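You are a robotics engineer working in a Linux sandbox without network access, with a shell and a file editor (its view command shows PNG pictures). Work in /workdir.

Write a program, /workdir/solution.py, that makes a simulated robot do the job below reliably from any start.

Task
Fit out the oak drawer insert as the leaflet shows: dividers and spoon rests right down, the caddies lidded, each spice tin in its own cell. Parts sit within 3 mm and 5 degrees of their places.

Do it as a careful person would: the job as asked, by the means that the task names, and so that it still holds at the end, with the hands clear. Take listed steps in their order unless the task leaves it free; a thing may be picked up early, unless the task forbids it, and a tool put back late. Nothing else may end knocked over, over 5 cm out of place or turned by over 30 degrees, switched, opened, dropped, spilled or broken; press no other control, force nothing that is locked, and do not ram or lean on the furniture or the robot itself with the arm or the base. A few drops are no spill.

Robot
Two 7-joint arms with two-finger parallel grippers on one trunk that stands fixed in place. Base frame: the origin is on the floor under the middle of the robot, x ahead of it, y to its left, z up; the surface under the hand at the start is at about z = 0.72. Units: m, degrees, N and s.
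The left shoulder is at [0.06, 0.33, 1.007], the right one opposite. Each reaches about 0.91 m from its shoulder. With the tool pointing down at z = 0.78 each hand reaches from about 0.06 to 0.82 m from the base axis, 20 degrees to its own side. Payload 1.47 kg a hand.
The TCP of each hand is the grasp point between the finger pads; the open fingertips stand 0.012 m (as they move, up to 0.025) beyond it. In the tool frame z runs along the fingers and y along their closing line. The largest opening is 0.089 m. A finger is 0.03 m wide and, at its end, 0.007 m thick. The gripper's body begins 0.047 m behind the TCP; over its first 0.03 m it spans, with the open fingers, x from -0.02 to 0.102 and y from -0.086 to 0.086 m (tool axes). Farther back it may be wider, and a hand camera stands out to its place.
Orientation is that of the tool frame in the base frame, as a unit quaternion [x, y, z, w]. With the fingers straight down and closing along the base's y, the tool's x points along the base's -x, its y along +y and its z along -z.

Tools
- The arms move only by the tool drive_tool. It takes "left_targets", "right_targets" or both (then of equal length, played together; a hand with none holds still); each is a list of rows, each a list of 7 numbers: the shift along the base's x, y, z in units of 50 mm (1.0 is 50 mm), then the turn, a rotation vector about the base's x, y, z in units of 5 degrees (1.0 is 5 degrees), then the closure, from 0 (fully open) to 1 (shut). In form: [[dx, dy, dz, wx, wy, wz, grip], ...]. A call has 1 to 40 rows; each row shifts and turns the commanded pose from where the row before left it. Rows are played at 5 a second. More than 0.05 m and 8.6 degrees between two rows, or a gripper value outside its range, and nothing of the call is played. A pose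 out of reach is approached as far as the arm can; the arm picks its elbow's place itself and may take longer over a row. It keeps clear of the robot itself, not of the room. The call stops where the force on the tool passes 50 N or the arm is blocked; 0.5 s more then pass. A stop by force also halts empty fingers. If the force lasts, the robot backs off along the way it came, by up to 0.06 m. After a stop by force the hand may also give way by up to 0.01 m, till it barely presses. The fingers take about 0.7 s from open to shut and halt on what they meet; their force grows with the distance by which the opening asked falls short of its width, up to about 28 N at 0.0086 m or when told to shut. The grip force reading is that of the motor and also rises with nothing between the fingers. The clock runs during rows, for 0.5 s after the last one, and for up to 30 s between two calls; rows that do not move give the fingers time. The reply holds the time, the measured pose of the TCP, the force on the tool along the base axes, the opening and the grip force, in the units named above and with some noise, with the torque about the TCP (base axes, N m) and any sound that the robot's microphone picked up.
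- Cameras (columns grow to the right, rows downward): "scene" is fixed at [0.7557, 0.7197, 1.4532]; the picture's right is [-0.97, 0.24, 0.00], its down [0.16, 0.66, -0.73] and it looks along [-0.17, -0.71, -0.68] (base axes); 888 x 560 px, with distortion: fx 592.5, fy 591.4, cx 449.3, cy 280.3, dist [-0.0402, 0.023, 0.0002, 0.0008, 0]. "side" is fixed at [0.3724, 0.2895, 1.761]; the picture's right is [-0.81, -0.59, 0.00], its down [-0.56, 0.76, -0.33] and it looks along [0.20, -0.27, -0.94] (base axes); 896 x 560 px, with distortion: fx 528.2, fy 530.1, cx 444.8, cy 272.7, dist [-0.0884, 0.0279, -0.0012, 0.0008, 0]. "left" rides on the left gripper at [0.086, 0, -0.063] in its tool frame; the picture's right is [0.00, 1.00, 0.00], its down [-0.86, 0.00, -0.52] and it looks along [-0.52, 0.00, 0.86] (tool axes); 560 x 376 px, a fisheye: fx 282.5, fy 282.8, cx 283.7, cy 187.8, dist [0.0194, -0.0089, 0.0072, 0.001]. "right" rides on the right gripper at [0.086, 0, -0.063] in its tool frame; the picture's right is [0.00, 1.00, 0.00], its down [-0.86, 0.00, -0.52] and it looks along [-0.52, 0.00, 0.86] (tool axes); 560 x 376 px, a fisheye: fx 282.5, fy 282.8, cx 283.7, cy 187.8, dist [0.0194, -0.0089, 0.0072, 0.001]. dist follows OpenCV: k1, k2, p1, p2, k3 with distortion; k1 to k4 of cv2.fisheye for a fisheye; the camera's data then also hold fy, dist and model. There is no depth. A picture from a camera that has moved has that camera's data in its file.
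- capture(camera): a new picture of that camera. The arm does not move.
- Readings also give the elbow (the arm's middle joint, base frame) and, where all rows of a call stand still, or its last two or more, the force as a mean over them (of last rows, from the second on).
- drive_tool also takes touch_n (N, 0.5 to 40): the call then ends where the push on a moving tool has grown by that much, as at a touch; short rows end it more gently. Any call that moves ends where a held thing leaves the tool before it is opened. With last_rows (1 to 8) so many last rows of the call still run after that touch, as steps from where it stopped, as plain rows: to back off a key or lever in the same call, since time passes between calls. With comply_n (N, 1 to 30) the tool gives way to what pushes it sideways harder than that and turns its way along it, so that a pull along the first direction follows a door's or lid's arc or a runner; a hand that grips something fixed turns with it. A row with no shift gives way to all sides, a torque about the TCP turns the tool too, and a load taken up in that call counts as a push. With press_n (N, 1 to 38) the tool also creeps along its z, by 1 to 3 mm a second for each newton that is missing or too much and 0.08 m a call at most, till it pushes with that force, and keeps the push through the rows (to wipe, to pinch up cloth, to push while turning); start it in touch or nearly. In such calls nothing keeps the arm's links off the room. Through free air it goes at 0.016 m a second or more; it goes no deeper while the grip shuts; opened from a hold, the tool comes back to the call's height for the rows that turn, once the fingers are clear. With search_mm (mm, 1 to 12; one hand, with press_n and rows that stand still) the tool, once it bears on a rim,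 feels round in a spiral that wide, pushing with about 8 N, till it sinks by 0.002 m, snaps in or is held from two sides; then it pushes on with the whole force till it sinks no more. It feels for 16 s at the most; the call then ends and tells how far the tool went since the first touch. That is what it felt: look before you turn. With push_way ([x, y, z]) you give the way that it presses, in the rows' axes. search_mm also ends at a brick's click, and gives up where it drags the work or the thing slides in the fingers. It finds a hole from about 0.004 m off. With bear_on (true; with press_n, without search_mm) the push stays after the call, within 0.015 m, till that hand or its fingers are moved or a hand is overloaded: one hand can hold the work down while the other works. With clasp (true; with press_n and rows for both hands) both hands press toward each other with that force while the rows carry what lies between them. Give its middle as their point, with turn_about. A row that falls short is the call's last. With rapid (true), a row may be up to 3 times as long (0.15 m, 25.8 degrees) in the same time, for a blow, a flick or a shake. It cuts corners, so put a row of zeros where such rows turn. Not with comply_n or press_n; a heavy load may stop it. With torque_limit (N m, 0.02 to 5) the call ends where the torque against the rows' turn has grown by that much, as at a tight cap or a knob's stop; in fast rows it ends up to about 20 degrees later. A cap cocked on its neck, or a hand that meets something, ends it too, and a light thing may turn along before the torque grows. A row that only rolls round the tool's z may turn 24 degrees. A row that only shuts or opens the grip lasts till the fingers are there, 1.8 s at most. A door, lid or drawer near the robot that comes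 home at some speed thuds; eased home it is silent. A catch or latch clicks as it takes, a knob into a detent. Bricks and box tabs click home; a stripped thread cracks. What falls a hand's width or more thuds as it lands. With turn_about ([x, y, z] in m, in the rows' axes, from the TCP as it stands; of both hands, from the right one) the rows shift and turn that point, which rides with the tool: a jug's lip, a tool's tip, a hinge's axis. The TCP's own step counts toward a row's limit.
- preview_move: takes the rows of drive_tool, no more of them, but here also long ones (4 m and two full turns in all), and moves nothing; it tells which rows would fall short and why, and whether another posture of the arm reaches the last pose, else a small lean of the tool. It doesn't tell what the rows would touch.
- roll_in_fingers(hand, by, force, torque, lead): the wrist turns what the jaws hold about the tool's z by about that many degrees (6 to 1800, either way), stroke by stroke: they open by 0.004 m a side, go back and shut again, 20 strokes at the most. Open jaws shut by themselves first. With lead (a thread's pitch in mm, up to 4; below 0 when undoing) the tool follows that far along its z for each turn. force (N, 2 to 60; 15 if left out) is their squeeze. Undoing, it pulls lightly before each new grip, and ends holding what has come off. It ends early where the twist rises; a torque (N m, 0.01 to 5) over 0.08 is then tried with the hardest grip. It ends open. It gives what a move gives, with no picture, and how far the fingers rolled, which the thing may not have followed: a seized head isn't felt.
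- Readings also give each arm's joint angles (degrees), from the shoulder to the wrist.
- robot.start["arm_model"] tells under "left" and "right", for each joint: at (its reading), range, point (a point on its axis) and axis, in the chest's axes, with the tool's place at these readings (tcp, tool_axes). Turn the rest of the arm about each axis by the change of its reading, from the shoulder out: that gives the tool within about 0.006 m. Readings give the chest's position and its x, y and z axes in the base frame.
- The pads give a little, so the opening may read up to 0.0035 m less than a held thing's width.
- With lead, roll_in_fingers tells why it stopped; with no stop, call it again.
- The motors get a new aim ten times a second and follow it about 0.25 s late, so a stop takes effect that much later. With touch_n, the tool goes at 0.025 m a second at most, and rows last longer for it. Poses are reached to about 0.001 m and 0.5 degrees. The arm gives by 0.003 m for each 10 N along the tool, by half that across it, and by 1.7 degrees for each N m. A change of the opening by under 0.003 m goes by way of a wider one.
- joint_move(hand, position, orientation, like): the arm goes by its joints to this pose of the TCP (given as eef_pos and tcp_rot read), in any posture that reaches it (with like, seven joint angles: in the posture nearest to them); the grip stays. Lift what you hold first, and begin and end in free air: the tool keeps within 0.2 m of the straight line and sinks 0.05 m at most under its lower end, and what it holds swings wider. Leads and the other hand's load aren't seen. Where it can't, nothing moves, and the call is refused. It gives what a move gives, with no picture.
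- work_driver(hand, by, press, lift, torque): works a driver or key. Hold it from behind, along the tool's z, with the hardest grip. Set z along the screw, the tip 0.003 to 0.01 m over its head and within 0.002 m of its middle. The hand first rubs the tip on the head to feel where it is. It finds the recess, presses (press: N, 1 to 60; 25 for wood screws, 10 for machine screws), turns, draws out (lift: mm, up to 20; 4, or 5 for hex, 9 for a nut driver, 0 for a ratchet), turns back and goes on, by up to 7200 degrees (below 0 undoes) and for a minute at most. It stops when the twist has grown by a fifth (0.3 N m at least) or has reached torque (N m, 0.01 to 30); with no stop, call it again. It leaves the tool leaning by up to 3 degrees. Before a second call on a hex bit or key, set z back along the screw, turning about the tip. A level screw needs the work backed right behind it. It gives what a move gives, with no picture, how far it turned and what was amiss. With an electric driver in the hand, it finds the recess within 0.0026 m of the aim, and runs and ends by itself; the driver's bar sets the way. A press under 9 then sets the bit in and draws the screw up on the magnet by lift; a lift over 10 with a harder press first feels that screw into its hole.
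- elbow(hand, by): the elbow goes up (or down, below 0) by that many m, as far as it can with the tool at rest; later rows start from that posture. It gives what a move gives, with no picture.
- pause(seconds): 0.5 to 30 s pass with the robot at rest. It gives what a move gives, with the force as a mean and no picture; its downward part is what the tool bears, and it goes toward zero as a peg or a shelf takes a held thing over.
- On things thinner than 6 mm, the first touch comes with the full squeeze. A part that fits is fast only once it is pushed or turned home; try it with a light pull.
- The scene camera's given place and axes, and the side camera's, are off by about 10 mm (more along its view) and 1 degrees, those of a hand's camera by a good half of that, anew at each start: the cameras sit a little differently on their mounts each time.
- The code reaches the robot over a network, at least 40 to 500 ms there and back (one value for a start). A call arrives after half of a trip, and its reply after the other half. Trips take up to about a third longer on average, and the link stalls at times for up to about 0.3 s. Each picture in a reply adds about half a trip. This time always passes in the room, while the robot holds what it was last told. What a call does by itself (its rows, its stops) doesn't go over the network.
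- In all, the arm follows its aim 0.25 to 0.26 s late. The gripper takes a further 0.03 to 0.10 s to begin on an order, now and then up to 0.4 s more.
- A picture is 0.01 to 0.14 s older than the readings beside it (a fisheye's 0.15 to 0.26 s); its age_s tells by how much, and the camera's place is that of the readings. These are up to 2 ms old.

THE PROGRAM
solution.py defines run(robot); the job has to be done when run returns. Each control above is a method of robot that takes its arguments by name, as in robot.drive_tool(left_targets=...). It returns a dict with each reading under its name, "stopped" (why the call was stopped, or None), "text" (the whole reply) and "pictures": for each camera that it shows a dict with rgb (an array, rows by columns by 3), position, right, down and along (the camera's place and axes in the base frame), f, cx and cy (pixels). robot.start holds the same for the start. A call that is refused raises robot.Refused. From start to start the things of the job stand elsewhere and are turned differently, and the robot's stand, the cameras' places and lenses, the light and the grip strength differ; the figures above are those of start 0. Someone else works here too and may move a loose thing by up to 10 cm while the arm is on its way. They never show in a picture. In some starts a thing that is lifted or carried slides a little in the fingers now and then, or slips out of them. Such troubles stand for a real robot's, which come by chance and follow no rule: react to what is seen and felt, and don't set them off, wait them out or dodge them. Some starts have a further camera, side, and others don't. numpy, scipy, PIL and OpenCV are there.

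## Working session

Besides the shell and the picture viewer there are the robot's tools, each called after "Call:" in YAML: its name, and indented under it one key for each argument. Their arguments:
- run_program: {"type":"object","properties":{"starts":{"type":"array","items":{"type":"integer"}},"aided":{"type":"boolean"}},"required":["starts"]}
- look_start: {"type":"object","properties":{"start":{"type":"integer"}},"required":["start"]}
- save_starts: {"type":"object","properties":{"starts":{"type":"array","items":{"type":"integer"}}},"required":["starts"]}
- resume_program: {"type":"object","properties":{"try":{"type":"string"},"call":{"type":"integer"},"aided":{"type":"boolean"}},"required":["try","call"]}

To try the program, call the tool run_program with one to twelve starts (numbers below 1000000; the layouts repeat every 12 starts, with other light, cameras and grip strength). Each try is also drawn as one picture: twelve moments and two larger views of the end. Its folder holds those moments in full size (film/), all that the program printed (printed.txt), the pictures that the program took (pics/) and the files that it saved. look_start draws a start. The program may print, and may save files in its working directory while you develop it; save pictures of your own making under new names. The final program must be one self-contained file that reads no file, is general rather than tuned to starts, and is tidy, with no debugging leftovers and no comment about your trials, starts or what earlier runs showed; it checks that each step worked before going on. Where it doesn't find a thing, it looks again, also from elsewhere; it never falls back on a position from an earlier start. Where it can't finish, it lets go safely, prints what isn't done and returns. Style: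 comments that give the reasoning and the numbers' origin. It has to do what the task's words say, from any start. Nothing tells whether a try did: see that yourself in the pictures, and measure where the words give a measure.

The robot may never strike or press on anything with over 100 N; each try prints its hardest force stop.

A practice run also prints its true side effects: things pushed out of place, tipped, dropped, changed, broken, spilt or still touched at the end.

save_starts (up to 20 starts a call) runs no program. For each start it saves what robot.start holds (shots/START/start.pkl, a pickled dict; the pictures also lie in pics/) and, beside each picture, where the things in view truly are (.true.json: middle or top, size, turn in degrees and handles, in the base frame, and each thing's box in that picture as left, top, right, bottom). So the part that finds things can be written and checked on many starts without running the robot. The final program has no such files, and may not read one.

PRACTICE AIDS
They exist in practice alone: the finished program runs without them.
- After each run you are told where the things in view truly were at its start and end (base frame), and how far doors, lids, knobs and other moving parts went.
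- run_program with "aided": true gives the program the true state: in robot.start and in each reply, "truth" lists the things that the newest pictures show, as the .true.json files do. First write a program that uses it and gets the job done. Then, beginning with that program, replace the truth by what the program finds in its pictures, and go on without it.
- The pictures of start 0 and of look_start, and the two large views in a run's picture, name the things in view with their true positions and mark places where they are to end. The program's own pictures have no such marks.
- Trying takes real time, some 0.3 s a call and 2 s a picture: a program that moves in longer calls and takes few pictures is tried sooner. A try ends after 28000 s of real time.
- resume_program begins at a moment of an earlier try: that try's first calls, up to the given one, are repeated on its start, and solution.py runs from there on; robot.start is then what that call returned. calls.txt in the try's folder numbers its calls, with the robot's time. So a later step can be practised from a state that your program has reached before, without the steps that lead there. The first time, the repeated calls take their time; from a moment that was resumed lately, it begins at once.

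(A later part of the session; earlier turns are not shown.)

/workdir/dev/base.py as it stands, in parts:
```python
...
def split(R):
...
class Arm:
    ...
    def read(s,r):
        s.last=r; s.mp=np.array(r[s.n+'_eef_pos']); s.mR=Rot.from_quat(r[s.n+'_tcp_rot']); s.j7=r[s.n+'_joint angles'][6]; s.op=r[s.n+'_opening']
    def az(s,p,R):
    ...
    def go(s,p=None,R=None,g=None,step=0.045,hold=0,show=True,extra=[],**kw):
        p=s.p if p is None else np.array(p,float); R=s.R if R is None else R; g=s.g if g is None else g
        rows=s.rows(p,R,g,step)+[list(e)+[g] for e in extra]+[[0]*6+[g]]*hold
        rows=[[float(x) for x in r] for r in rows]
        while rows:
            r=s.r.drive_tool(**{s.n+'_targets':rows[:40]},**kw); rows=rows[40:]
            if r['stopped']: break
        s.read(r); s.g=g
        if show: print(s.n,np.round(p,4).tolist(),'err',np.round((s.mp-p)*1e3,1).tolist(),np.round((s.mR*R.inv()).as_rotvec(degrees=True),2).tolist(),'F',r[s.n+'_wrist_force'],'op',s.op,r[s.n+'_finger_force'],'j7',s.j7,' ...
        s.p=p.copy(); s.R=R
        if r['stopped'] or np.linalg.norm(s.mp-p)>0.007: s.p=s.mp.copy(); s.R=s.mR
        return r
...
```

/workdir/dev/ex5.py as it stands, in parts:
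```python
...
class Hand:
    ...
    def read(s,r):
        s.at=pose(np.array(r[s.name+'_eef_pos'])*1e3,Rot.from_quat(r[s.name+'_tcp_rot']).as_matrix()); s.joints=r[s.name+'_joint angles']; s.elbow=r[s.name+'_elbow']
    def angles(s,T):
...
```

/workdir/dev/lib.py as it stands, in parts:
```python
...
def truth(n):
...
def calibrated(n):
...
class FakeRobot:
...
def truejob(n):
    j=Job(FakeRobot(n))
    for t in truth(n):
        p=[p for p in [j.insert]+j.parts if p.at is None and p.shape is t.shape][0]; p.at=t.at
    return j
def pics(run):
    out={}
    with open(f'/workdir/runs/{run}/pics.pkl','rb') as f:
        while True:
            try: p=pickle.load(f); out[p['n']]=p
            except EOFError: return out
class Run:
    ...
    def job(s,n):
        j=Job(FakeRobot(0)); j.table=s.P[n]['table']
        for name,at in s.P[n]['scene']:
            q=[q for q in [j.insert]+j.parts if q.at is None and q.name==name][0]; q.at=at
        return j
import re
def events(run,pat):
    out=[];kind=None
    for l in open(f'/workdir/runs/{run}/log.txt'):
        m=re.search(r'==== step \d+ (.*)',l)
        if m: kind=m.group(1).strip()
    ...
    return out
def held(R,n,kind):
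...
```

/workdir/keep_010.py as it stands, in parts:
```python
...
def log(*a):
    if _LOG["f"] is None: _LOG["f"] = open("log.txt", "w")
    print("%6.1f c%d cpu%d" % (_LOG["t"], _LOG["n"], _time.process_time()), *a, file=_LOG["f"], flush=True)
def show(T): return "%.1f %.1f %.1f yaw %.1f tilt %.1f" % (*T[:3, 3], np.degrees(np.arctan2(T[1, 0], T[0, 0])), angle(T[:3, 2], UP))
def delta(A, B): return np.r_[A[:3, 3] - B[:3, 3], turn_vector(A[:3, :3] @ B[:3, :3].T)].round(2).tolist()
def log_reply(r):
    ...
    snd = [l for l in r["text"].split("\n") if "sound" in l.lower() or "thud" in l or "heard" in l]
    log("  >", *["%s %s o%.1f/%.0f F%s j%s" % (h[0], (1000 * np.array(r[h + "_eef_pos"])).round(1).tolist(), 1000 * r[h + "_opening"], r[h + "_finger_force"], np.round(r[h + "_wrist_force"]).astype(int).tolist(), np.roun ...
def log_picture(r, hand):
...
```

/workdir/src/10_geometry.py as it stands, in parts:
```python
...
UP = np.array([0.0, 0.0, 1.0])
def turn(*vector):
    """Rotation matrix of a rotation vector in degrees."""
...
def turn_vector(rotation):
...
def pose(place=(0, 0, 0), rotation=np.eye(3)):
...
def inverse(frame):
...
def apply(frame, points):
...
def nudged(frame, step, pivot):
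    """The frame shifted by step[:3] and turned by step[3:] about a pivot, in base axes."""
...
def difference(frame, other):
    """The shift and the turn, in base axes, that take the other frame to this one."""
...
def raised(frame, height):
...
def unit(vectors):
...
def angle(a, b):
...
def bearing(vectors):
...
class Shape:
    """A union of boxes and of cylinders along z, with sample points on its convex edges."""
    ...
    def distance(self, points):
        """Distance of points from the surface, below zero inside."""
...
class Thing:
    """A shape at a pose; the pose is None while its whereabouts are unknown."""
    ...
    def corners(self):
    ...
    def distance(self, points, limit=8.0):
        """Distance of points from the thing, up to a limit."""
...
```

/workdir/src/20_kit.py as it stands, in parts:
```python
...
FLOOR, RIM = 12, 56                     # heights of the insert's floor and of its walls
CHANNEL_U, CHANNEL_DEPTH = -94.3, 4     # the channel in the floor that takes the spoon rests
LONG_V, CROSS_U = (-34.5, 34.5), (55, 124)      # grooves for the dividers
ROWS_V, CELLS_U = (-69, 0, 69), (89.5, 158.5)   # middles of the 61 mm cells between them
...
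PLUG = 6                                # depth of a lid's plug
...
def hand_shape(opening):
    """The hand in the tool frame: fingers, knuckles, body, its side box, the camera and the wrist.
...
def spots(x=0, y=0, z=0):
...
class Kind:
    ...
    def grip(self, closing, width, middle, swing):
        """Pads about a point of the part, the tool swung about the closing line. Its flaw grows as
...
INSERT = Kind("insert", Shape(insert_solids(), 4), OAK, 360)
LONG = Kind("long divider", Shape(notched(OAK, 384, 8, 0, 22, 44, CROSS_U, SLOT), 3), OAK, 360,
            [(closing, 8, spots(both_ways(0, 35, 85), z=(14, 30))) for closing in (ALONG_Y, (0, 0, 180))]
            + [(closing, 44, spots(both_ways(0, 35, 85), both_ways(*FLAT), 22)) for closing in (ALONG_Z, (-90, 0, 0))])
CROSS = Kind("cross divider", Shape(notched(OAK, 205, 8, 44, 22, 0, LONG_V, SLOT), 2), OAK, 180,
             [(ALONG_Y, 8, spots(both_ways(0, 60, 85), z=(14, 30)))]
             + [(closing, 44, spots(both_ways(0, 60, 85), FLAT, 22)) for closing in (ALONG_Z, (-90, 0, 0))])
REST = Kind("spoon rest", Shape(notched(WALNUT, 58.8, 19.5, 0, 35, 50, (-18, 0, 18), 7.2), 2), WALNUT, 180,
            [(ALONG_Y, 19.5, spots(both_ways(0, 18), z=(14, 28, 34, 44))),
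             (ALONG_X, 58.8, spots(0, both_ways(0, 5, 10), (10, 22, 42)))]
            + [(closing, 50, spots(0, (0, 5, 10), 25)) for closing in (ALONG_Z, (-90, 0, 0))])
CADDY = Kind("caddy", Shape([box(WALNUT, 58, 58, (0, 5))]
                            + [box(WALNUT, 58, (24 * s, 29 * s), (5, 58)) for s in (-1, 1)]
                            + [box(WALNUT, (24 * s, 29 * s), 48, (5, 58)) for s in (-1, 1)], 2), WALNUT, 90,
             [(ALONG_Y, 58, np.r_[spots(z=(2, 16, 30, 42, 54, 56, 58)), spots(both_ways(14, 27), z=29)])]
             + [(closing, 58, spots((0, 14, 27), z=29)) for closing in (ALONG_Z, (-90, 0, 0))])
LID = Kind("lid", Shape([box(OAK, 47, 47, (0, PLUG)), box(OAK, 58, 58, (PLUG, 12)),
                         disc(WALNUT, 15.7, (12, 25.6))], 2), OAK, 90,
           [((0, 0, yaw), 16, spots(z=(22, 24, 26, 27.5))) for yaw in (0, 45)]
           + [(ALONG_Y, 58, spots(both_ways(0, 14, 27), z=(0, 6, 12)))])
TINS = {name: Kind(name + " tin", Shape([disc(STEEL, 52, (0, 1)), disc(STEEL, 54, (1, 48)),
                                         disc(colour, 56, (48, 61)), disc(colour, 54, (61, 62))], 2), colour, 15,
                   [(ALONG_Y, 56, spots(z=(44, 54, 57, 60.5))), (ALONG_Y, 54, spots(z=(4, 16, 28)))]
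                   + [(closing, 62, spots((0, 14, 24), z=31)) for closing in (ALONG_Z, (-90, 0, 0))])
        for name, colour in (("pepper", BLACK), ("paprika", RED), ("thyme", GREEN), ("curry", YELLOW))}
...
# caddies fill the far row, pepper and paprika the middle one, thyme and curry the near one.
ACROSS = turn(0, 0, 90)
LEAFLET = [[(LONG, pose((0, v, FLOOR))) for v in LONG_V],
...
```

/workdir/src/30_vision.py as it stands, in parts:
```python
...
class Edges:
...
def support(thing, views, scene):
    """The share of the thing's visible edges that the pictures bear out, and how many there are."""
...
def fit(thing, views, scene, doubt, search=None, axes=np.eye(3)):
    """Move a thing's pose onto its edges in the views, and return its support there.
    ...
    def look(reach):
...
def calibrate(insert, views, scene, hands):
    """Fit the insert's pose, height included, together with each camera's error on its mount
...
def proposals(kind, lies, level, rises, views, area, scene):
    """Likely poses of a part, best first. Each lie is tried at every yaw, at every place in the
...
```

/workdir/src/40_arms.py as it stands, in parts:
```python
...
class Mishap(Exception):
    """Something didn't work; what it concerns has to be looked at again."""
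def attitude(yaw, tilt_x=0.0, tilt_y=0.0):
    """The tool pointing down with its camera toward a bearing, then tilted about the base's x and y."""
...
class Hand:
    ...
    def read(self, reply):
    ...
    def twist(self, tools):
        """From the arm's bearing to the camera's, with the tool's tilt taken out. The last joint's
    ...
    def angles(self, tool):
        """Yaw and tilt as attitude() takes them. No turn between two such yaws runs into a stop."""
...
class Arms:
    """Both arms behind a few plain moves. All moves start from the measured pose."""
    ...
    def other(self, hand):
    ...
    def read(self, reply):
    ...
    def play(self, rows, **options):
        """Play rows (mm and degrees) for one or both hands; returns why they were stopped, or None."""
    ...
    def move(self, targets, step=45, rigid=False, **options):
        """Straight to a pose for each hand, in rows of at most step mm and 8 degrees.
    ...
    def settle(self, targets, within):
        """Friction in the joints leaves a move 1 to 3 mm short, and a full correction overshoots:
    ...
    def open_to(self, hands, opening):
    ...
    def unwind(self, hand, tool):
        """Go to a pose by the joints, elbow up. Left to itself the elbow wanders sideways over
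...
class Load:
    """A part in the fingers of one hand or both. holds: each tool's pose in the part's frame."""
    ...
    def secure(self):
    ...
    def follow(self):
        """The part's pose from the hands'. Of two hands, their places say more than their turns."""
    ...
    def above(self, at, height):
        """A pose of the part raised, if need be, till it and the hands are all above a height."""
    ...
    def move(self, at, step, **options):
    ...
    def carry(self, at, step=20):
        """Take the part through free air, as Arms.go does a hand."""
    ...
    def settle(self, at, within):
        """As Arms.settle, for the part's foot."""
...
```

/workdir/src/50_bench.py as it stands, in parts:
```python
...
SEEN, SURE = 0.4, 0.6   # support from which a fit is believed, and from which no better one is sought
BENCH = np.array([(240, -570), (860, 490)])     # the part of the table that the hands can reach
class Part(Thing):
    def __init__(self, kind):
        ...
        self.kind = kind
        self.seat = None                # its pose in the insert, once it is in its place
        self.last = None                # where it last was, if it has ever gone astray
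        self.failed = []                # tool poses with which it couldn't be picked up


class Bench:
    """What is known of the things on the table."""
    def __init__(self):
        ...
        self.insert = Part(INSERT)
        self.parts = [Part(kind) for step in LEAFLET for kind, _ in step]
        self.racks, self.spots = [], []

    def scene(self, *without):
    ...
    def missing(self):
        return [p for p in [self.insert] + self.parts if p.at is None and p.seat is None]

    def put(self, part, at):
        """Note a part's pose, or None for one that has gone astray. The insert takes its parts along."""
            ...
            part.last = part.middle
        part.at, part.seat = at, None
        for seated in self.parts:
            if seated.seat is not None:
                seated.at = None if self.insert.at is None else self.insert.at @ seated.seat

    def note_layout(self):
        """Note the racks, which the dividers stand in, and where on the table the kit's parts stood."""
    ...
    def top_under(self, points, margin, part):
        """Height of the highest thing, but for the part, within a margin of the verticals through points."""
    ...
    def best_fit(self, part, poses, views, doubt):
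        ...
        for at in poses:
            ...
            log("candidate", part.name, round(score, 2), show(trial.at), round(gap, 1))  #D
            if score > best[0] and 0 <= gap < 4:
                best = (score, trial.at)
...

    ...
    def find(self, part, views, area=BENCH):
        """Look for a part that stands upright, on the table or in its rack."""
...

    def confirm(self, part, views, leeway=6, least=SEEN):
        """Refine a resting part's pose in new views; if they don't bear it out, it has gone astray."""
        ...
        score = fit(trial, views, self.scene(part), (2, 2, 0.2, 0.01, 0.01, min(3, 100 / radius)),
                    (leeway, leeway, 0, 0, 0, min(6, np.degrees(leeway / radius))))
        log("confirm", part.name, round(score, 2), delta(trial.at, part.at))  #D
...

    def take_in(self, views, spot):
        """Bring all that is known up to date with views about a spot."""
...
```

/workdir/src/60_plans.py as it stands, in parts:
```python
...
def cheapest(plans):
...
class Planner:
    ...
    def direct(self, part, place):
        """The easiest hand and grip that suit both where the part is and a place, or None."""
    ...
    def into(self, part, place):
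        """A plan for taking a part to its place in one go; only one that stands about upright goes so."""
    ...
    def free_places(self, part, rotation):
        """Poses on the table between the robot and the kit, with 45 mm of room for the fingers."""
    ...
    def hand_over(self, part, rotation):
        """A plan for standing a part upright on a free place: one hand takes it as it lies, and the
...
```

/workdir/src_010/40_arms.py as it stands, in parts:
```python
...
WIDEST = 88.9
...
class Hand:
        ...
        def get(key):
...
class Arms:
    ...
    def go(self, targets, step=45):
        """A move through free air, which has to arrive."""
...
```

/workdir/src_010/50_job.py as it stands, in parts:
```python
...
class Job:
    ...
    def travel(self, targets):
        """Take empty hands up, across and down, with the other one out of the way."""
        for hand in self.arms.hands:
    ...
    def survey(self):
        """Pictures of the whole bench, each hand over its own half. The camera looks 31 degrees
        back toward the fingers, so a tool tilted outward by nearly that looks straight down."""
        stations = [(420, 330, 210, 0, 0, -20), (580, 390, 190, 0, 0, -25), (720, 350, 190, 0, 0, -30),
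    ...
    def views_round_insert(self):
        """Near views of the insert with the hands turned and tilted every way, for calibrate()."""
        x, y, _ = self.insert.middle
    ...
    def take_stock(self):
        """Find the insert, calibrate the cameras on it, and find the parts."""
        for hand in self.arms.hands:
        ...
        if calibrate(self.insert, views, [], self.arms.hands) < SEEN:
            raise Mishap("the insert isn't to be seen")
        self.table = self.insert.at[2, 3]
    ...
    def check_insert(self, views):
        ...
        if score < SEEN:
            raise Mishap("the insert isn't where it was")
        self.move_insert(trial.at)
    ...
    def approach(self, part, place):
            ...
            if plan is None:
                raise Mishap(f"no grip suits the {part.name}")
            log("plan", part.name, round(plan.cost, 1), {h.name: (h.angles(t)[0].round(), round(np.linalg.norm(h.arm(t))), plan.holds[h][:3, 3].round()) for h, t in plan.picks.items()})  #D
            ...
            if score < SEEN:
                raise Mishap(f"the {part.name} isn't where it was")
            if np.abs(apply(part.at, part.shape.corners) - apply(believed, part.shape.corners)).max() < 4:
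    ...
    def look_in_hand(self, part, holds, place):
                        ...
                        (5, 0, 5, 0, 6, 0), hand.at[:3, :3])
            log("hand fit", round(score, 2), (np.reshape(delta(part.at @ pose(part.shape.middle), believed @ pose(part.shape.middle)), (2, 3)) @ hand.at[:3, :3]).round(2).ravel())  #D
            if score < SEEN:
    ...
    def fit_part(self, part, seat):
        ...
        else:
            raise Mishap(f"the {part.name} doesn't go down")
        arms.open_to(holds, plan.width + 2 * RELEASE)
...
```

```bash
cd /workdir && python3 - <<'E'
s=open('src/50_bench.py').read()
a=s.index('    def take_in(')
s=s[:a]+'''    def take_in(self, part, views, spot):
        """Look for a part in views about a spot, and see whether the loose things there still stand as they did."""
        area = np.array([spot[:2] - 130, spot[:2] + 130])
        near = [p for p in [self.insert] + self.parts if p.at is not None and p.place is None
                and p.distance(np.array([[*spot[:2], p.middle[2]]]), 999.0)[0] < 110]
        # The insert goes first, as it hides most; the others last, as the part may be hiding them.
        for thing in sorted(near + [part], key=lambda p: (p is not self.insert, p is not part)):
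            if thing.at is None or not self.confirm(thing, views, 0.8 * SEEN):
                (self.find if thing is self.insert else self.find_fallen)(thing, views, area)
'''
s=s.replace("def confirm(self, part, views, leeway=6, least=SEEN):","def confirm(self, part, views, least=SEEN):")
s=s.replace("(leeway, leeway, 0, 0, 0, min(6, np.degrees(leeway / radius))))","(6, 6, 0, 0, 0, min(6, 350 / radius)))")
s=s.replace('''        self.seat = None                # its pose in the insert, once it is in its place
''','''        self.place = self.seat = None   # once it is fitted: the number of its place, its pose in the insert
        self.checked = False            # seen there from all round
''')
s=s.replace("if p.at is None and p.seat is None]","if p.at is None and p.place is None]")
s=s.replace('''        part.at, part.seat = at, None
        for seated in self.parts:
            if seated.seat is not None:
                seated.at = None if self.insert.at is None else self.insert.at @ seated.seat
''','''        part.at, part.place, part.checked = at, None, False
        for fitted in self.parts:
            if fitted.place is not None:
                fitted.at = None if self.insert.at is None else self.insert.at @ fitted.seat
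''')
s=s.replace("[Part(kind) for step in LEAFLET for kind, _ in step]","[Part(place.kind) for place in LEAFLET]")
open('src/50_bench.py','w').write(s)
s=open('src/20_kit.py').read()
a=s.index('ACROSS = turn')
s=s[:a]+'''Place = collections.namedtuple("Place", "step kind seat")
ACROSS = turn(0, 0, 90)
LEAFLET = ([Place(2, LONG, pose((0, v, FLOOR))) for v in LONG_V]
           + [Place(3, CROSS, pose((u, 0, FLOOR), ACROSS)) for u in CROSS_U[::-1]]
           + [Place(4, REST, pose((CHANNEL_U, v, FLOOR - CHANNEL_DEPTH), ACROSS)) for v in ROWS_V[::-1]]
           + [Place(5, CADDY, pose((u, ROWS_V[2], FLOOR))) for u in CELLS_U]
           + [Place(6, LID, pose((u, ROWS_V[2], FLOOR + 58 - PLUG))) for u in CELLS_U]
           + [Place(7, TINS[name], pose((CELLS_U[column], ROWS_V[row], FLOOR))) for name, column, row
              in (("pepper", 0, 1), ("paprika", 1, 1), ("thyme", 0, 0), ("curry", 1, 0))])
'''
open('src/20_kit.py','w').write(s)
E
cat > src/70_job.py <<'E'


# ================================================================ the job

SAFE = 120              # mm over the table at which an empty hand travels: the lids' knobs end at 90
SQUEEZE = 10            # the grip is at its hardest when asked for 8.6 mm less than the width
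IN_PLACE = (2.5, 4)     # mm and degrees: the 3 and 5 asked for, less what the pictures may be off by
TRIES = 9               # for each place


class Job:
    def __init__(self, robot):
        self.arms, self.bench = Arms(robot), Bench()
        self.planner = Planner(self.bench, self.arms.hands)
        self.load = None
        self.tries = collections.Counter()
        self.searched = collections.defaultdict(list)       # part: the spots where it was sought in vain

    # ------------------------------------------------------------ getting about

    def lifted(self, tool, height, way=UP):
        """A tool's pose drawn back along a way, if need be, till all of the hand is that high over the table."""
        lowest = apply(tool, hand_shape(WIDEST / 2).points)[:, 2].min() - self.bench.table
        return pose(way / way[2] * max(0, height - lowest)) @ tool

    def rise(self, hands):
        if any(self.lifted(hand.at, SAFE - 10)[2, 3] > hand.at[2, 3] for hand in hands):
            self.arms.move({hand: self.lifted(hand.at, SAFE) for hand in hands}, 25)

    def home(self, hand):
        return pose((400, 340 * hand.side, self.bench.table + 250), attitude(0))

    def park(self, hand):
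        if not hand.parked:
            self.rise([hand])
            hand.closure = 0.0
            self.arms.move({hand: self.home(hand)})
            self.arms.unwind(hand, self.home(hand))
            hand.parked = True

    def travel(self, targets):
        """Take empty hands up, across and down, with the other one out of the way."""
        for hand in self.arms.hands:
            if hand not in targets:
                self.park(hand)
        self.rise(targets)
        over = {hand: self.lifted(tool, SAFE) for hand, tool in targets.items()}
        self.arms.go(over)
        if any(over[hand][2, 3] > tool[2, 3] + 1 for hand, tool in targets.items()):
            self.arms.go(targets, 25)

    def view_from(self, hand, tool):
        hand.closure = 0.0
        self.travel({hand: tool})
        return self.arms.look(hand)

    def views_about(self, spot, first=45):
        """Views of a spot from straight above and from four sides, as far as the arms get there."""
        spot = np.array([*np.clip(spot[:2], *BENCH), self.bench.table + 35])
        directions = [turn(0, 0, yaw) @ turn(0, 33, 0) @ UP for yaw in range(first, first + 360, 90)] + [UP]
        stations = [self.planner.view(spot, direction, self.bench.table + SAFE) for direction in directions]
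        stations = sorted(filter(None, stations), key=lambda s: (s[0].parked, s[0].side, s[0].twist(s[1])))
        return [self.view_from(*station) for station in stations]

    # ------------------------------------------------------------ finding things

    def survey(self):
        """Pictures of the whole bench, each hand over its own half. The camera looks 31 degrees
        back toward the fingers, so a tool tilted outward by nearly that looks straight down."""
        stations = [(420, 330, 210, 0, -20), (580, 390, 190, 0, -25), (720, 350, 190, 0, -30), (720, 180, 190, 0, -30),
                    (690, 30, 190, -10, -30), (560, 190, 190, 0, -25), (540, 20, 210, 0, -25), (450, 120, 170, 0, -10)]
        return [self.view_from(hand, pose((x, y * hand.side, self.bench.table + z), attitude(0, tilt_x * hand.side, tilt_y)))
                for hand in self.arms.hands for x, y, z, tilt_x, tilt_y in stations]

    def views_round_insert(self):
        """Near views of the insert with the hands turned and tilted every way, for calibrate()."""
        stations = [(0, 150, 150, -100, -20, 0), (20, 70, 140, -125, 0, 0), (-20, 140, 130, 0, 0, -10),
                    (0, 120, 150, 90, 0, 0), (0, 190, 140, 100, 20, 0)]
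        return [self.view_from(hand, pose(self.bench.insert.at[:3, 3] + (x, y * hand.side, z),
                                          attitude(yaw * hand.side, tilt_x * hand.side, tilt_y)))
                for hand in self.arms.hands[::-1] for x, y, z, yaw, tilt_x, tilt_y in stations]

    def take_stock(self):
        """Find the insert, calibrate the cameras on it, and find the parts."""
        bench, insert = self.bench, Thing(INSERT.shape)
        for hand in self.arms.hands:
            self.rise([hand])
            self.arms.unwind(hand, self.home(hand))
            hand.parked = True
        views = self.survey()
        bench.insert.at = insert.at = proposals(INSERT, [np.eye(3)], bench.table, 0, views, BENCH, [])[0]
        views += self.views_round_insert()
        bench.insert.at = None
        calibrate(insert, views, [], self.arms.hands)
        # Its outline is the same either way round; the grooves and the channel aren't.
        insert = max(insert, Thing(INSERT.shape, insert.at @ pose(rotation=turn(0, 0, 180))), key=lambda way: support(way, views, [])[0])
        if calibrate(insert, views, [], self.arms.hands) < SEEN:
            raise Mishap("the insert isn't to be seen")
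        bench.insert.at, bench.table = insert.at, insert.at[2, 3]
        log("insert", show(insert.at), [delta(h.mount_error, np.eye(4)) for h in self.arms.hands])  #D
        for part in bench.parts:
            bench.find(part, views)
        bench.note_layout()

    def search(self):
        """Look for each thing that has gone astray: about where it last was, then ever farther off."""
        grid = spots((360, 560, 760), (-420, -210, 0, 210, 420), self.bench.table)
        while True:
            wanted = [(part, spot) for part in self.bench.missing()
                      for spot in sorted([*grid, part.last, part.last] if part.last is not None else grid,
                                         key=lambda s: 0 if part.last is None else np.linalg.norm(s - part.last)
                                         )[len(self.searched[part]):]]
            if not wanted:
                return
            part, spot = wanted[0]
            self.searched[part].append(spot)
            log("search", part.name, spot.round())  #D
            self.bench.take_in(part, self.views_about(spot, 45 * len(self.searched[part])), spot)
            if part.at is not None:
                del self.searched[part]

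    # ------------------------------------------------------------ handling a part

    def pick(self, part, planner):
        """Plan, look at the part once more from just above it, and take hold of it; returns the plan."""
        arms, bench = self.arms, self.bench
        for _ in range(3):
            plan, believed = planner(), part.corners
            if plan is None:
                return None
            log("plan", part.name, round(plan.cost, 1), plan.width, {h.name: (h.angles(part.at @ t).round(), t[:3, 3].round()) for h, t in plan.holds.items()})  #D
            # The fingers come in as steeply as the pads' planes allow.
            closing = part.at[:3, :3] @ next(iter(plan.holds.values()))[:3, 1]
            way, top = unit(UP - closing * closing[2]), part.corners[:, 2].max() - bench.table
            for hand in plan.holds:
                hand.closure = 0.0 if plan.width < 10 else float(max(0, 1 - (plan.width + 40) / WIDEST))
            around = max(top, 60, bench.top_under(part.corners, 70, part) - bench.table)
            self.travel({hand: self.lifted(part.at @ plan.lean @ hold, around + 12, way) for hand, hold in plan.holds.items()})
            if not bench.confirm(part, [arms.look(hand) for hand in plan.holds], 0.8 * SEEN):
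                raise Mishap(f"the {part.name} isn't where it was")
            if np.abs(part.corners - believed).max() < 4:
                break
        hands, tools = list(plan.holds), {hand: part.at @ plan.lean @ hold for hand, hold in plan.holds.items()}
        part.failed += tools.values()
        arms.open_to(hands, plan.width + 2 * GAP)
        for targets, within in (({hand: self.lifted(tool, top + 3, way) for hand, tool in tools.items()}, (1.2, 1.2, 2, 1, 1, 1)),
                                (tools, (1, 1, 0.8, 1, 1, 1))):
            if arms.move(targets, 4, touch_n=5):
                raise Mishap(f"the fingers met something by the {part.name}")
            arms.settle(targets, within)
        self.load = self.close_on(part, plan, tools)
        del part.failed[-len(hands):]
        return plan

    def close_on(self, part, plan, tools):
        """Shut the fingers, which were to be at these tool poses; returns the load."""
        holds = {}
        for hand, tool in tools.items():
            # The pads centre the part and square it up; only errors within their plane remain.
            error = inverse(tool) @ hand.at
            holds[hand] = plan.holds[hand] @ pose(error[:3, 3] * [1, 0, 1], turn(0, turn_vector(error[:3, :3])[1], 0))
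        self.arms.open_to(tools, plan.width - SQUEEZE)
        if not all(hand.holds(plan.width) for hand in tools):
            self.arms.open_to(tools, max(plan.width, *(hand.opening for hand in tools)) + 2 * GAP)
            raise Mishap(f"the fingers didn't get the {part.name}")
        return Load(self.arms, part, holds, plan.width)

    def transport(self, place):
        """Lift the load and carry it to above a place, 15 mm clear of all that stands in between
        and of any part that may stand there unnoticed (62 mm)."""
        load, part = self.load, self.load.part
        swept = np.vstack(np.linspace(part.corners, apply(place, part.shape.corners), 30))
        height = max(self.bench.top_under(swept, 20, part), self.bench.table + 62) + 15
        load.carry(load.above(part.at, height), 12)
        inject(self, load.above(place, height))  #D
        load.carry(load.above(place, height))

    def let_go(self):
        load, self.load = self.load, None
        self.arms.open_to(load.holds, max(load.width, *(hand.opening for hand in load.holds)) + 2 * RELEASE)
        self.arms.move({hand: self.lifted(hand.at, SAFE - 10) for hand in load.holds}, 10)
        self.arms.open_to(load.holds, WIDEST)

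    def set_down(self, rotations):
        """Put the load down on a free place, in the first of these rotations that the arms can manage."""
        load, part = self.load, self.load.part
        for rotation in rotations:
            costs = [(sum(self.planner.cost(hand, (at @ hold)[None], load.width, RELEASE, part)[0]
                          for hand, hold in load.holds.items()) + abs(at[1, 3]) / 100, at)
                     for at in self.planner.free_places(part, rotation)]
            cost, place = min(costs, key=lambda option: option[0], default=(np.inf, None))
            if np.isfinite(cost):
                break
        else:
            raise Mishap(f"there is no room to put the {part.name} down")
        self.transport(place)
        load.move(raised(place, 12), 5, touch_n=4)
        load.settle(raised(place, 12), (2, 2, 3, 0.7, 0.7, 2))
        load.move(raised(place, -10), 1.5, touch_n=4)
        self.bench.put(part, raised(place, 0) if angle(part.at[:3, 2], place[:3, 2]) > 3 else pose((*part.at[:2, 3], place[2, 3]), place[:3, :3]))
        self.let_go()

    def free_hands(self):
        """Put down whatever is held. Failing that, sink till it rests on something and let go there."""
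        if self.load is None:
            return
        load = self.load
        try:
            if load.secure():
                return self.set_down([load.taken_from[:3, :3], load.part.at[:3, :3]])
        except Mishap as mishap:
            print(mishap)
        if any(hand.squeeze > 3 and hand.opening > 3 for hand in load.holds):
            sink = min(hand.at[2, 3] for hand in load.holds) - self.bench.table - 25
            self.arms.move({hand: raised(hand.at, -sink) for hand in load.holds}, 2.5, touch_n=4)
        load.follow()
        self.bench.put(load.part, None)
        self.let_go()

    def stand_up(self, part, rotation):
        """Stand a part that can't be fitted from where it lies upright on a free place."""
        arms, planner = self.arms, self.planner

        def one_hand_or_two():
            alone = [planner.direct(part, at) for at in planner.free_places(part, rotation)[:1]]
            return cheapest(plan for plan in alone if plan and plan.cost < 18) or planner.hand_over(part, rotation)

        plan = self.pick(part, one_hand_or_two)
        if plan is None:
            return False
        if plan.relay:
            # Long parts are brought clear of the kit before they are turned.
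            self.load.carry(self.load.above(part.at, self.bench.table + SAFE), 12)
            self.load.carry(self.load.above(pose(apply(plan.place, part.shape.middle) - part.middle) @ part.at, self.bench.table + SAFE))
            self.load.carry(plan.place)
            self.take_over(part, plan.relay)
            rotation = plan.relay.place[:3, :3]
        else:
            rotation = plan.place[:3, :3]
        self.set_down([rotation])
        return True

    def take_over(self, part, plan):
        """Pass the load to the other hand."""
        arms, (giver,), ((taker, hold),) = self.arms, self.load.holds, plan.holds.items()
        tool, width = part.at @ hold, self.load.width
        log("take over", taker.name, taker.angles(tool).round(), plan.width, hold[:3, 3].round())  #D
        arms.open_to([taker], plan.width + 2 * GAP)
        try:
            arms.go({taker: tool @ pose(-130 * UP)})
            arms.go({taker: tool @ pose(-60 * UP)}, 20)
            arms.settle({taker: tool @ pose(-60 * UP)}, (1, 1, 1, 1, 1, 1))
            if arms.move({taker: tool}, 4, touch_n=4):
                raise Mishap(f"the fingers met something by the {part.name}")
            arms.settle({taker: tool}, (0.8, 0.8, 0.8, 1, 1, 1))
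            self.load = self.close_on(part, plan, {taker: tool})
            self.load.taken_from = plan.place
            arms.open_to([giver], width + 2 * GAP)
        finally:
            spare = arms.other(*self.load.holds)
            arms.move({spare: spare.at @ pose(-110 * UP)}, 10)
            self.park(spare)

    # ------------------------------------------------------------ fitting a part

    def filler(self, number):
        return next((part for part in self.bench.parts if part.place == number), None)

    def target(self, number):
        """Where a place of the leaflet is now. A lid's is on its caddy, which has 1.5 mm of play."""
        seat = LEAFLET[number].seat
        if LEAFLET[number].kind is LID:
            caddy = min((p.seat for p in self.bench.parts if p.kind is CADDY), key=lambda s: np.linalg.norm((s - seat)[:2, 3]))
            seat = pose((*caddy[:2, 3], seat[2, 3]), turn(0, 0, bearing(caddy[:3, 0])))
        return self.bench.insert.at @ seat

    def accept(self, part, number):
        """Count a part as fitted if it is in that place."""
        mismatch = part.kind.mismatch(part.at, self.target(number))
        log("accept", part.name, np.round(mismatch, 2), (inverse(self.target(number)) @ part.at)[:3, 3].round(1))  #D
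        if np.less(mismatch, IN_PLACE).all():
            part.place, part.seat = number, inverse(self.bench.insert.at) @ part.at
        return part.place == number

    def witness(self, part, holder):
        """A view of a held cross divider's face, which its own hand's camera sees only edge on."""
        hand = self.arms.other(holder)
        out = unit(part.at[:3, 1] * [1, 1, 0] * np.sign(part.at[1, 1]) * hand.side)
        tool = pose(part.middle + 130 * out + 160 * UP, attitude(bearing(out), *20 * np.cross(UP, out)[:2]))
        self.arms.go({hand: tool})
        view = self.arms.look(hand)
        self.arms.go({hand: pose(80 * out) @ tool})
        # The two cameras differ by up to 1 mm: move this view so that it agrees on the insert.
        seen = Thing(INSERT.shape, self.bench.insert.at)
        if fit(seen, [view], self.bench.scene(self.bench.insert), (1, 1, 0.5, 0.01, 0.01, 0.2)) > SEEN:
            view.given = self.bench.insert.at @ inverse(seen.at) @ view.given
        return view

    def look_in_hand(self, doubtful):
        """See where the insert is, and whether the part has slid in the fingers. The pick is more
        exact than this picture, so a slide of under 2 mm is believed only when there is doubt."""
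        load, part, bench = self.load, self.load.part, self.bench
        views = [self.arms.look(hand) for hand in load.holds]
        load.follow()
        if not bench.confirm(bench.insert, views, 0.8 * SEEN):
            raise Mishap("the insert isn't where it was")
        if part.kind is LONG:
            return
        (hand,), seen = load.holds, Thing(part.shape, part.at, held=True)
        view = self.witness(part, hand) if part.kind is CROSS else views[0]
        score = fit(seen, [view], bench.scene(part), (3, 1, 3, 0.1, 3, 3 if part.kind is LID else 0.1),
                    (6, 0, 6, 0, 7, 0), hand.at[:3, :3])
        closing = hand.at[:3, 1]        # along this line the pads say more than the picture
        seen.at = pose(closing * (closing @ (part.middle - seen.middle))) @ seen.at
        slide = np.linalg.norm(seen.corners - part.corners, axis=1).max()
        log("hand fit", round(score, 2), round(slide, 1), (np.reshape(delta(seen.at, part.at), (2, 3)) @ hand.at[:3, :3]).round(1).ravel())  #D
        if score > 0.7 * SEEN and (slide > 2 or doubtful):
            load.holds[hand] = inverse(seen.at) @ hand.at
            load.follow()

    def lower(self, place, depth):
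        """Put the load down into a place that is depth deep; returns whether it is well in.
        A push of 5 N is felt for sure, and doesn't yet turn a part in a shallow grip."""
        load, part = self.load, self.load.part
        if load.move(raised(place, depth + 3), 3, touch_n=5):
            return False
        # The tightest places leave 0.5 mm a side and 1.5 mm of chamfer; 0.25 degrees is 0.45 mm at a cross divider's end.
        load.settle(raised(place, depth + 3), (0.5, 0.5, 1.5, 0.6, 0.6, 0.25 if part.kind in (LONG, CROSS) else 0.6))
        # Nothing guides a tin, which has 3.5 mm of play: it is centred once more just over the floor.
        if part.kind in TINS.values() and not load.move(raised(place, 4), 1.5, touch_n=5):
            load.settle(raised(place, 3), (0.5, 0.5, 1.5, 0.8, 0.8, 5))
        short = depth
        for force in (5, 7, 10, 10):
            before = short
            stopped = load.move(raised(place, -4), 1.5, touch_n=force)
            short = (part.corners - apply(place, part.shape.corners))[:, 2].max()
            log("lowered", bool(stopped), round(short, 2), delta(part.at, place), [h.force for h in load.holds])  #D
            if short < 1.5 or (force > 5 and before - short < 1):
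                break
        return short < max(2.5, 0.25 * depth)

    def fit_part(self, part, number):
        """Take a part to a place; returns False if no grip suits both ends."""
        bench, arms = self.bench, self.arms
        plan = self.pick(part, lambda: self.planner.into(part, self.target(number)))
        if plan is None:
            return False
        turned = inverse(self.target(number)) @ plan.place          # by one of its symmetries
        depth = PLUG if part.kind is LID else RIM - LEAFLET[number].seat[2, 3]
        self.transport(raised(plan.place, depth + 15))
        # No camera sees a divider's ends well: if it catches, it is tried a little farther along.
        for attempt, along in enumerate((0, 0, 2, -2, 4, -4) if part.kind in (LONG, CROSS) else (0, 0, 0, 0)):
            self.look_in_hand(attempt > 0)
            place = self.target(number) @ turned
            if self.lower(place @ pose((along, 0, 0)), depth):
                break
            self.load.carry(raised(place, depth + 18), 8)
        else:
            raise Mishap(f"the {part.name} doesn't go down")
        hands = list(self.load.holds)
        self.let_go()
        bench.put(part, place)
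        views = [arms.look(hand) for hand in hands]
        if not (self.measure(part, views) and self.accept(part, number)):
            raise Mishap(f"the {part.name} isn't seen in its place")
        return True

    def measure(self, part, views):
        """Fit a part that should be in the insert, free in every way; returns whether it shows."""
        seen, radius = Thing(part.shape, part.at), part.shape.size.max() / 2
        score = fit(seen, views, self.bench.scene(part), (1.5, 1.5, 1.5, 1, 40 / radius, 40 / radius), axes=part.at[:3, :3])
        log("measure", part.name, round(score, 2), delta(seen.at, part.at))  #D
        self.bench.put(part, seen.at if score > 0.7 * SEEN else None)
        return part.at is not None

    def fill(self, number):
        """Get one place filled, or one step nearer to that."""
        bench = self.bench
        loose = [p for p in bench.parts if p.kind is LEAFLET[number].kind and p.place is None and p.at is not None]
        if bench.insert.at is None or not loose:
            raise Mishap(f"the {LEAFLET[number].kind.name if bench.insert.at is not None else 'insert'} isn't to be found")
        # One that has fallen may lie in the way of the others.
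        part = min(loose, key=lambda p: (p.last is None, np.linalg.norm(p.middle[:2] - (300, 0))))
        log("==== step", number, part.name)  #D
        if self.accept(part, number):
            return
        try:
            if self.fit_part(part, number) or self.stand_up(part, self.target(number)[:3, :3]):
                return
            # No grip fits in beside it: the nearest loose part is moved out of the way.
            others = [p for p in bench.parts if p is not part and p.place is None and p.at is not None]
            part = min(others, key=lambda p: part.distance(apply(p.at, p.shape.points), 99.0).min(), default=part)
            if not self.stand_up(part, turn(0, 0, bearing(part.at[:3, 0]))):
                raise Mishap(f"no grip suits the {part.name}")
        except (Mishap, self.arms.robot.Refused):
            if self.load is None:
                bench.put(part, None)
            raise

    def inspect(self, step):
        """Look at a finished step from all round. Spoon rests, lids and tins lie open to whatever
        happens later, so they are looked at every time."""
        bench = self.bench
        middle = np.mean([self.target(n)[:3, 3] for n, place in enumerate(LEAFLET) if place.step == step], 0)
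        log("==== inspect", step)  #D
        views = self.views_about(middle)
        if not bench.confirm(bench.insert, views, 0.8 * SEEN):
            raise Mishap("the insert isn't where it was")
        for part in bench.parts:
            number = part.place
            if number is not None and (LEAFLET[number].step == step or part.kind not in (LONG, CROSS, CADDY)):
                part.checked = self.measure(part, views) and self.accept(part, number)

    def undone(self):
        return [n for n in range(len(LEAFLET)) if not (self.filler(n) and self.filler(n).checked)]

    def advance(self):
        """Work on the earliest step that isn't done; returns False when there is nothing more to try."""
        undone = self.undone()
        due = [n for n in undone if LEAFLET[n].step == LEAFLET[undone[0]].step]
        empty = [n for n in due if not self.filler(n)]
        # After three tries at one place the step's others come first, which may clear the way.
        number = min(empty or due, key=lambda n: self.tries[n] // 3, default=None)
        if number is None or self.tries[number] >= TRIES:
            return False
        self.tries[number] += 1
        self.free_hands()
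        self.search()
        if empty:
            self.fill(number)
        else:
            self.inspect(LEAFLET[number].step)
        return True

    def attempt(self, action):
        """Do something that may go wrong; returns its result, or True after a mishap."""
        try:
            return action()
        except (Mishap, self.arms.robot.Refused) as mishap:
            print("Mishap:", mishap)
            log("MISHAP", mishap)  #D
            return True

    def run(self):
        for _ in range(3):
            if self.bench.insert.at is None or not self.bench.spots:
                self.attempt(self.take_stock)
        while self.bench.spots and self.attempt(self.advance):
            pass
        self.attempt(self.free_hands)
        for hand in self.arms.hands:
            self.attempt(functools.partial(self.park, hand))
        left = [f"{LEAFLET[n].kind.name} (step {LEAFLET[n].step})" for n in self.undone()]
        print("Not done: " + ", ".join(left) if left else "All parts are in their places.")


def run(robot):
    Job(robot).run()
E
cat > src/90_debug.py <<'E'


import time as _time, pickle as _pickle
DROPS = set()
_LOG = {"t": 0, "n": 0, "f": None, "truth": {}, "dropped": set()}
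np.set_printoptions(suppress=True, linewidth=250, legacy="1.25")
def log(*a):
    if _LOG["f"] is None: _LOG["f"] = open("log.txt", "w")
    print("%6.1f c%d cpu%d" % (_LOG["t"], _LOG["n"], _time.process_time()), *a, file=_LOG["f"], flush=True)
def show(T): return "%.1f %.1f %.1f yaw %.1f tilt %.1f" % (*T[:3, 3], np.degrees(np.arctan2(T[1, 0], T[0, 0])), angle(T[:3, 2], UP))
def delta(A, B): return difference(A, B).round(2).tolist()
def log_reply(r):
    _LOG["n"] += _LOG["t"] > 0 or r["t"] > 0; _LOG["t"] = r["t"]
    if "rng" not in _LOG: _LOG["rng"] = np.random.default_rng(int(abs(r["left_eef_pos"][0] + r["right_eef_pos"][1]) * 1e4))
    snd = [l for l in r["text"].split("\n") if "sound" in l.lower() or "thud" in l or "heard" in l]
    log("  >", *["%s %s o%.1f/%.0f F%s j%s" % (h[0], (1000 * np.array(r[h + "_eef_pos"])).round(1).tolist(), 1000 * r[h + "_opening"], r[h + "_finger_force"], np.round(r[h + "_wrist_force"]).astype(int).tolist(), np.round(r[h + "_joint angles"]).astype(int)[[2, 5, 6]].tolist() + [int(1000 * r[h + "_elbow"][1])]) for h in ("left", "right")], r["stopped"] or "", snd or "")
def log_picture(r, hand):
    _LOG["n"] += 1
    b = _LOG["job"].bench
    with open("pics.pkl", "ab") as f:
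        _pickle.dump(dict(n=_LOG["n"], hand=hand.name, at=hand.at, opening=hand.opening, mount=hand.mount_error, truth=r.get("truth"), scene=[(t.name, t.at) for t in b.scene() if t.name != "rack"], table=b.table,
                          racks=[(t.at, list(zip(t.shape.stuff, t.shape.round, np.stack([t.shape.centres - t.shape.halves, t.shape.centres + t.shape.halves], 2)))) for t in b.racks], spots=b.spots), f)
    for t in r.get("truth") or []:
        key = (t["name"], tuple(t["centre"]), t["yaw"], t["tilt"])
        if key not in _LOG["truth"]: _LOG["truth"][key] = 1; log("  truth", *key)
def inject(job, at):
    part, load, rng = job.load.part, job.load, _LOG["rng"]
    n = job.bench.parts.index(part)
    if n in DROPS and n not in _LOG["dropped"]:
        _LOG["dropped"].add(n)
        share = rng.uniform(0, 1) ** 1.5
        mid = nudged(part.at, share * difference(at, part.at), part.at[:3, 3])
        load.carry(mid)
        log("DROP", part.name, round(share, 2))
        keep = {h: h.closure for h in load.holds}
        way = unit(at[:3, 3] - part.at[:3, 3]) * rng.uniform(3, 18)
        for h in load.holds: h.closure = float(max(0, 1 - (load.width + 4) / WIDEST))
        job.arms.play({h: [np.r_[way, 0, 0, 0]] * 2 + [np.zeros(6)] * 2 for h in load.holds})
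        for h in load.holds: h.closure = keep[h]
        job.arms.play({h: [np.zeros(6)] * 3 for h in load.holds})
        load.follow()
        if not load.secure(): raise Mishap("dropped on purpose")
_init = Job.__init__
def _hook(self, robot): _LOG["job"] = self; _init(self, robot)
Job.__init__ = _hook
E
python3 - <<'E'
s=open('/workdir/dev/lib.py').read()
s=s.replace('''    j=Job(FakeRobot(n))
    for t in truth(n):
        p=[p for p in [j.insert]+j.parts if p.at is None and p.shape is t.shape][0]; p.at=t.at
    return j''','''    j=Job(FakeRobot(n)); b=j.bench
    for t in truth(n):
        p=[p for p in [b.insert]+b.parts if p.at is None and p.shape is t.shape][0]; p.at=t.at
    b.note_layout()
    return j''')
s=s.replace('''        j=Job(FakeRobot(0)); j.table=s.P[n]['table']
        for name,at in s.P[n]['scene']:
            q=[q for q in [j.insert]+j.parts if q.at is None and q.name==name][0]; q.at=at
        return j''','''        j=Job(FakeRobot(0)); b=j.bench; b.table=s.P[n]['table']
        for name,at in s.P[n]['scene']:
            q=[q for q in [b.insert]+b.parts if q.at is None and q.name==name][0]; q.at=at
        b.racks=[Thing(Shape(sol),at,'rack') for at,sol in s.P[n].get('racks',[])]; b.spots=s.P[n].get('spots',[])
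        return j''')
open('/workdir/dev/lib.py','w').write(s)
E
cat > dev/t12.py <<'E'
from lib import *
import lib
L=[]
lib.log=lambda *a: L.append(a)
for n in map(int,sys.argv[1:]):
    H,V,ins=calibrated(n); T=truth(n); b=Bench(); b.insert.at=ins.at; b.table=ins.at[2,3]; out=[]; t0=time.time()
    for p in b.parts:
        b.find(p,V); s=[l for l in L if l[0]=='find'][-1][2]
        e=min(p.kind.mismatch(p.at,t.at) for t in T if t.shape is p.shape) if p.at is not None else (99,99)
        out.append('%s %.2f/%.1f'%(p.name[:2],s,e[0])+('!%.0f'%e[1] if e[1]>2 else ''))
    dt=time.time()-t0; b.note_layout(); f=[]
    for k in [LONG,CROSS,REST,CADDY,LID,*TINS.values()]:
        q=Part(k); b.find(q,V); f.append([l for l in L if l[0]=='find'][-1][2])
    print(n,*out,'%.0fs'%dt,'false',f,flush=True)
E
cd dev; (python3 t12.py 0 1 2 3 4 5 > /tmp/a 2>&1 & python3 t12.py 6 7 8 9 10 11 > /tmp/b 2>&1; wait; cat /tmp/a /tmp/b)
```

```text
0 lo 0.00/99.0!99 lo 0.00/99.0!99 cr 0.00/99.0!99 cr 0.00/99.0!99 sp 0.75/0.7 sp 0.55/0.5 sp 0.28/99.0!99 ca 0.78/0.7 ca 0.68/0.5 li 0.72/0.7 li 0.71/0.8 pe 0.84/1.1 pa 0.71/0.6 th 0.65/0.9 cu 0.64/0.9 17s false [0.0, 0.0, 0.28, 0.0, 0.15, 0.0, 0.0, 0.05, 0.06]
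1 lo 0.00/99.0!99 lo 0.00/99.0!99 cr 0.00/99.0!99 cr 0.00/99.0!99 sp 0.66/1.1 sp 0.54/0.9 sp 0.49/1.3 ca 0.71/1.1 ca 0.69/1.0 li 0.68/1.2 li 0.60/1.0 pe 0.70/1.2 pa 0.59/0.7 th 0.59/0.9 cu 0.59/0.7 18s false [0.0, 0.0, 0.0, 0.0, 0.12, 0.0, 0.0, 0.04, 0.11]
2 lo 0.00/99.0!99 lo 0.00/99.0!99 cr 0.00/99.0!99 cr 0.00/99.0!99 sp 0.75/1.1 sp 0.64/1.5 sp 0.42/1.6 ca 0.68/1.3 ca 0.70/1.0 li 0.61/1.3 li 0.52/0.4 pe 0.72/1.7 pa 0.57/0.4 th 0.68/1.4 cu 0.58/0.9 18s false [0.0, 0.0, 0.14, 0.0, 0.14, 0.0, 0.0, 0.02, 0.13]
3 lo 0.00/99.0!99 lo 0.00/99.0!99 cr 0.00/99.0!99 cr 0.00/99.0!99 sp 0.79/0.8 sp 0.72/0.8 sp 0.65/1.0 ca 0.69/1.4 ca 0.65/1.6 li 0.60/1.4 li 0.59/1.2 pe 0.76/1.0 pa 0.63/1.6 th 0.55/1.9 cu 0.64/1.6 17s false [0.43, 0.0, 0.06, 0.0, 0.13, 0.0, 0.0, 0.0, 0.0]
4 lo 0.00/99.0!99 lo 0.00/99.0!99 cr 0.00/99.0!99 cr 0.00/99.0!99 sp 0.78/0.6 sp 0.77/1.0 sp 0.69/0.7 ca 0.79/0.5 ca 0.76/0.7 li 0.74/0.5 li 0.73/0.5 pe 0.80/0.9 pa 0.75/0.2 th 0.59/0.6 cu 0.73/0.9 19s false [0.0, 0.0, 0.08, 0.0, 0.16, 0.0, 0.05, 0.05, 0.16]
5 lo 0.00/99.0!99 lo 0.00/99.0!99 cr 0.00/99.0!99 cr 0.00/99.0!99 sp 0.82/1.3 sp 0.79/1.0 sp 0.72/0.9 ca 0.76/0.6 ca 0.74/0.7 li 0.74/0.6 li 0.72/0.7 pe 0.77/1.1 pa 0.74/1.2 th 0.69/1.0 cu 0.73/1.2 17s false [0.0, 0.0, 0.0, 0.0, 0.18, 0.0, 0.05, 0.02, 0.0]
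6 lo 0.00/99.0!99 lo 0.00/99.0!99 cr 0.00/99.0!99 cr 0.00/99.0!99 sp 0.78/0.2 sp 0.55/0.3 sp 0.23/99.0!99 ca 0.71/0.9 ca 0.78/0.7 li 0.64/0.5 li 0.61/0.8 pe 0.78/1.2 pa 0.57/0.8 th 0.65/0.6 cu 0.62/0.2 16s false [0.0, 0.0, 0.4, 0.1, 0.15, 0.0, 0.0, 0.0, 0.1]
7 lo 0.00/99.0!99 lo 0.00/99.0!99 cr 0.00/99.0!99 cr 0.00/99.0!99 sp 0.79/1.0 sp 0.70/1.0 sp 0.76/0.6 ca 0.66/1.6 ca 0.66/1.5 li 0.59/1.0 li 0.59/1.4 pe 0.68/1.6 pa 0.70/1.1 th 0.63/1.8 cu 0.68/1.1 17s false [0.45, 0.0, 0.05, 0.0, 0.14, 0.0, 0.01, 0.03, 0.07]
8 lo 0.00/99.0!99 lo 0.00/99.0!99 cr 0.00/99.0!99 cr 0.00/99.0!99 sp 0.65/0.4 sp 0.65/0.5 sp 0.66/0.5 ca 0.78/1.4 ca 0.76/0.7 li 0.76/1.1 li 0.66/0.8 pe 0.82/1.3 pa 0.69/1.1 th 0.58/1.1 cu 0.70/0.8 19s false [0.0, 0.0, 0.01, 0.0, 0.13, 0.0, 0.0, 0.0, 0.07]
9 lo 0.00/99.0!99 lo 0.00/99.0!99 cr 0.00/99.0!99 cr 0.00/99.0!99 sp 0.81/1.2 sp 0.80/1.3 sp 0.74/1.2 ca 0.69/0.7 ca 0.64/1.2 li 0.64/0.5 li 0.58/1.3 pe 0.76/1.1 pa 0.68/1.0 th 0.73/0.8 cu 0.74/1.0 17s false [0.0, 0.0, 0.01, 0.0, 0.16, 0.0, 0.02, 0.0, 0.0]
10 lo 0.00/99.0!99 lo 0.00/99.0!99 cr 0.00/99.0!99 cr 0.00/99.0!99 sp 0.76/0.5 sp 0.71/0.8 sp 0.78/0.4 ca 0.72/1.4 ca 0.78/1.0 li 0.73/1.8 li 0.67/1.2 pe 0.80/1.4 pa 0.72/1.2 th 0.75/0.8 cu 0.78/1.1 18s false [0.0, 0.0, 0.06, 0.01, 0.13, 0.0, 0.04, 0.04, 0.13]
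11 lo 0.00/99.0!99 lo 0.00/99.0!99 cr 0.00/99.0!99 cr 0.00/99.0!99 sp 0.81/0.5 sp 0.76/0.6 sp 0.64/0.6 ca 0.71/0.9 ca 0.71/1.2 li 0.69/1.2 li 0.69/1.6 pe 0.77/0.8 pa 0.67/1.8 th 0.62/0.4 cu 0.67/1.4 18s false [0.38, 0.0, 0.09, 0.0, 0.13, 0.0, 0.03, 0.05, 0.13]
```

```bash
cd /workdir && sed -i 's/if score > best\[0\] and 0 <= gap < 4:/if score > best[0] and 0 <= gap < RACK + 2:/' src/50_bench.py && cd dev && python3 - <<'E'
from lib import *
ims=[]
for n in (0,6):
    H,V,ins=calibrated(n); T=truth(n)
    for t in T:
        if t.shape is REST.shape:
            tr=Thing(t.shape,t.at); s=fit(tr,V,[x for x in T if x is not t],(2,2,1,.01,.01,2)); s0=Thing(t.shape,t.at); s1=fit(s0,V,[],(2,2,1,.01,.01,2))
            print(n,show(t.at),round(s,2),round(s1,2),[(i,round(support(tr,[v],[x for x in T if x is not t])[0],2),int(support(tr,[v],[x for x in T if x is not t])[1])) for i,v in enumerate(V) if support(tr,[v],[])[1]>0])
E
```

```text
0 500.00 394.00 720.00 yaw 17.00 tilt 0.0 0.55 0.55 [(0, 0.79, 170), (1, 0.82, 175), (2, 0.59, 7), (4, 0.31, 162), (5, 0.36, 17), (7, 0.22, 109), (9, 0.81, 22), (13, 0.38, 189), (14, 0.5, 14)]
0 578.00 396.00 720.00 yaw -3.00 tilt 0.0 0.73 0.72 [(0, 0.79, 191), (1, 0.75, 87), (2, 0.78, 160), (3, 0.48, 31), (4, 0.5, 94), (9, 0.81, 52), (13, 0.42, 53), (14, 0.58, 12)]
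0 810.00 336.00 720.00 yaw 7.00 tilt 0.0 0.75 0.75 [(2, 0.8, 149), (3, 0.75, 219), (4, 0.78, 78), (7, 0.71, 53), (9, 0.9, 160), (13, 0.45, 189), (14, 0.71, 41), (18, 0.58, 12)]
6 483.00 336.00 720.00 yaw -31.00 tilt 0.0 0.58 0.55 [(0, 0.67, 94), (1, 0.77, 195), (4, 0.35, 171), (5, 0.47, 201), (6, 0.62, 42), (7, 0.38, 128), (9, 0.77, 171), (13, 0.57, 88), (14, 0.49, 167)]
6 560.00 330.00 720.00 yaw 3.00 tilt 0.0 0.45 0.4 [(0, 0.7, 122), (1, 0.68, 135), (2, 0.63, 130), (3, 0.29, 11), (4, 0.2, 172), (5, 0.24, 10), (6, 0.35, 16), (9, 0.61, 115), (13, 0.15, 155), (14, 0.22, 128)]
6 693.00 416.00 720.00 yaw 14.00 tilt 0.0 0.78 0.78 [(1, 0.73, 113), (2, 0.78, 194), (4, 0.58, 29), (7, 0.7, 72), (9, 0.78, 99), (13, 0.66, 21)]
```

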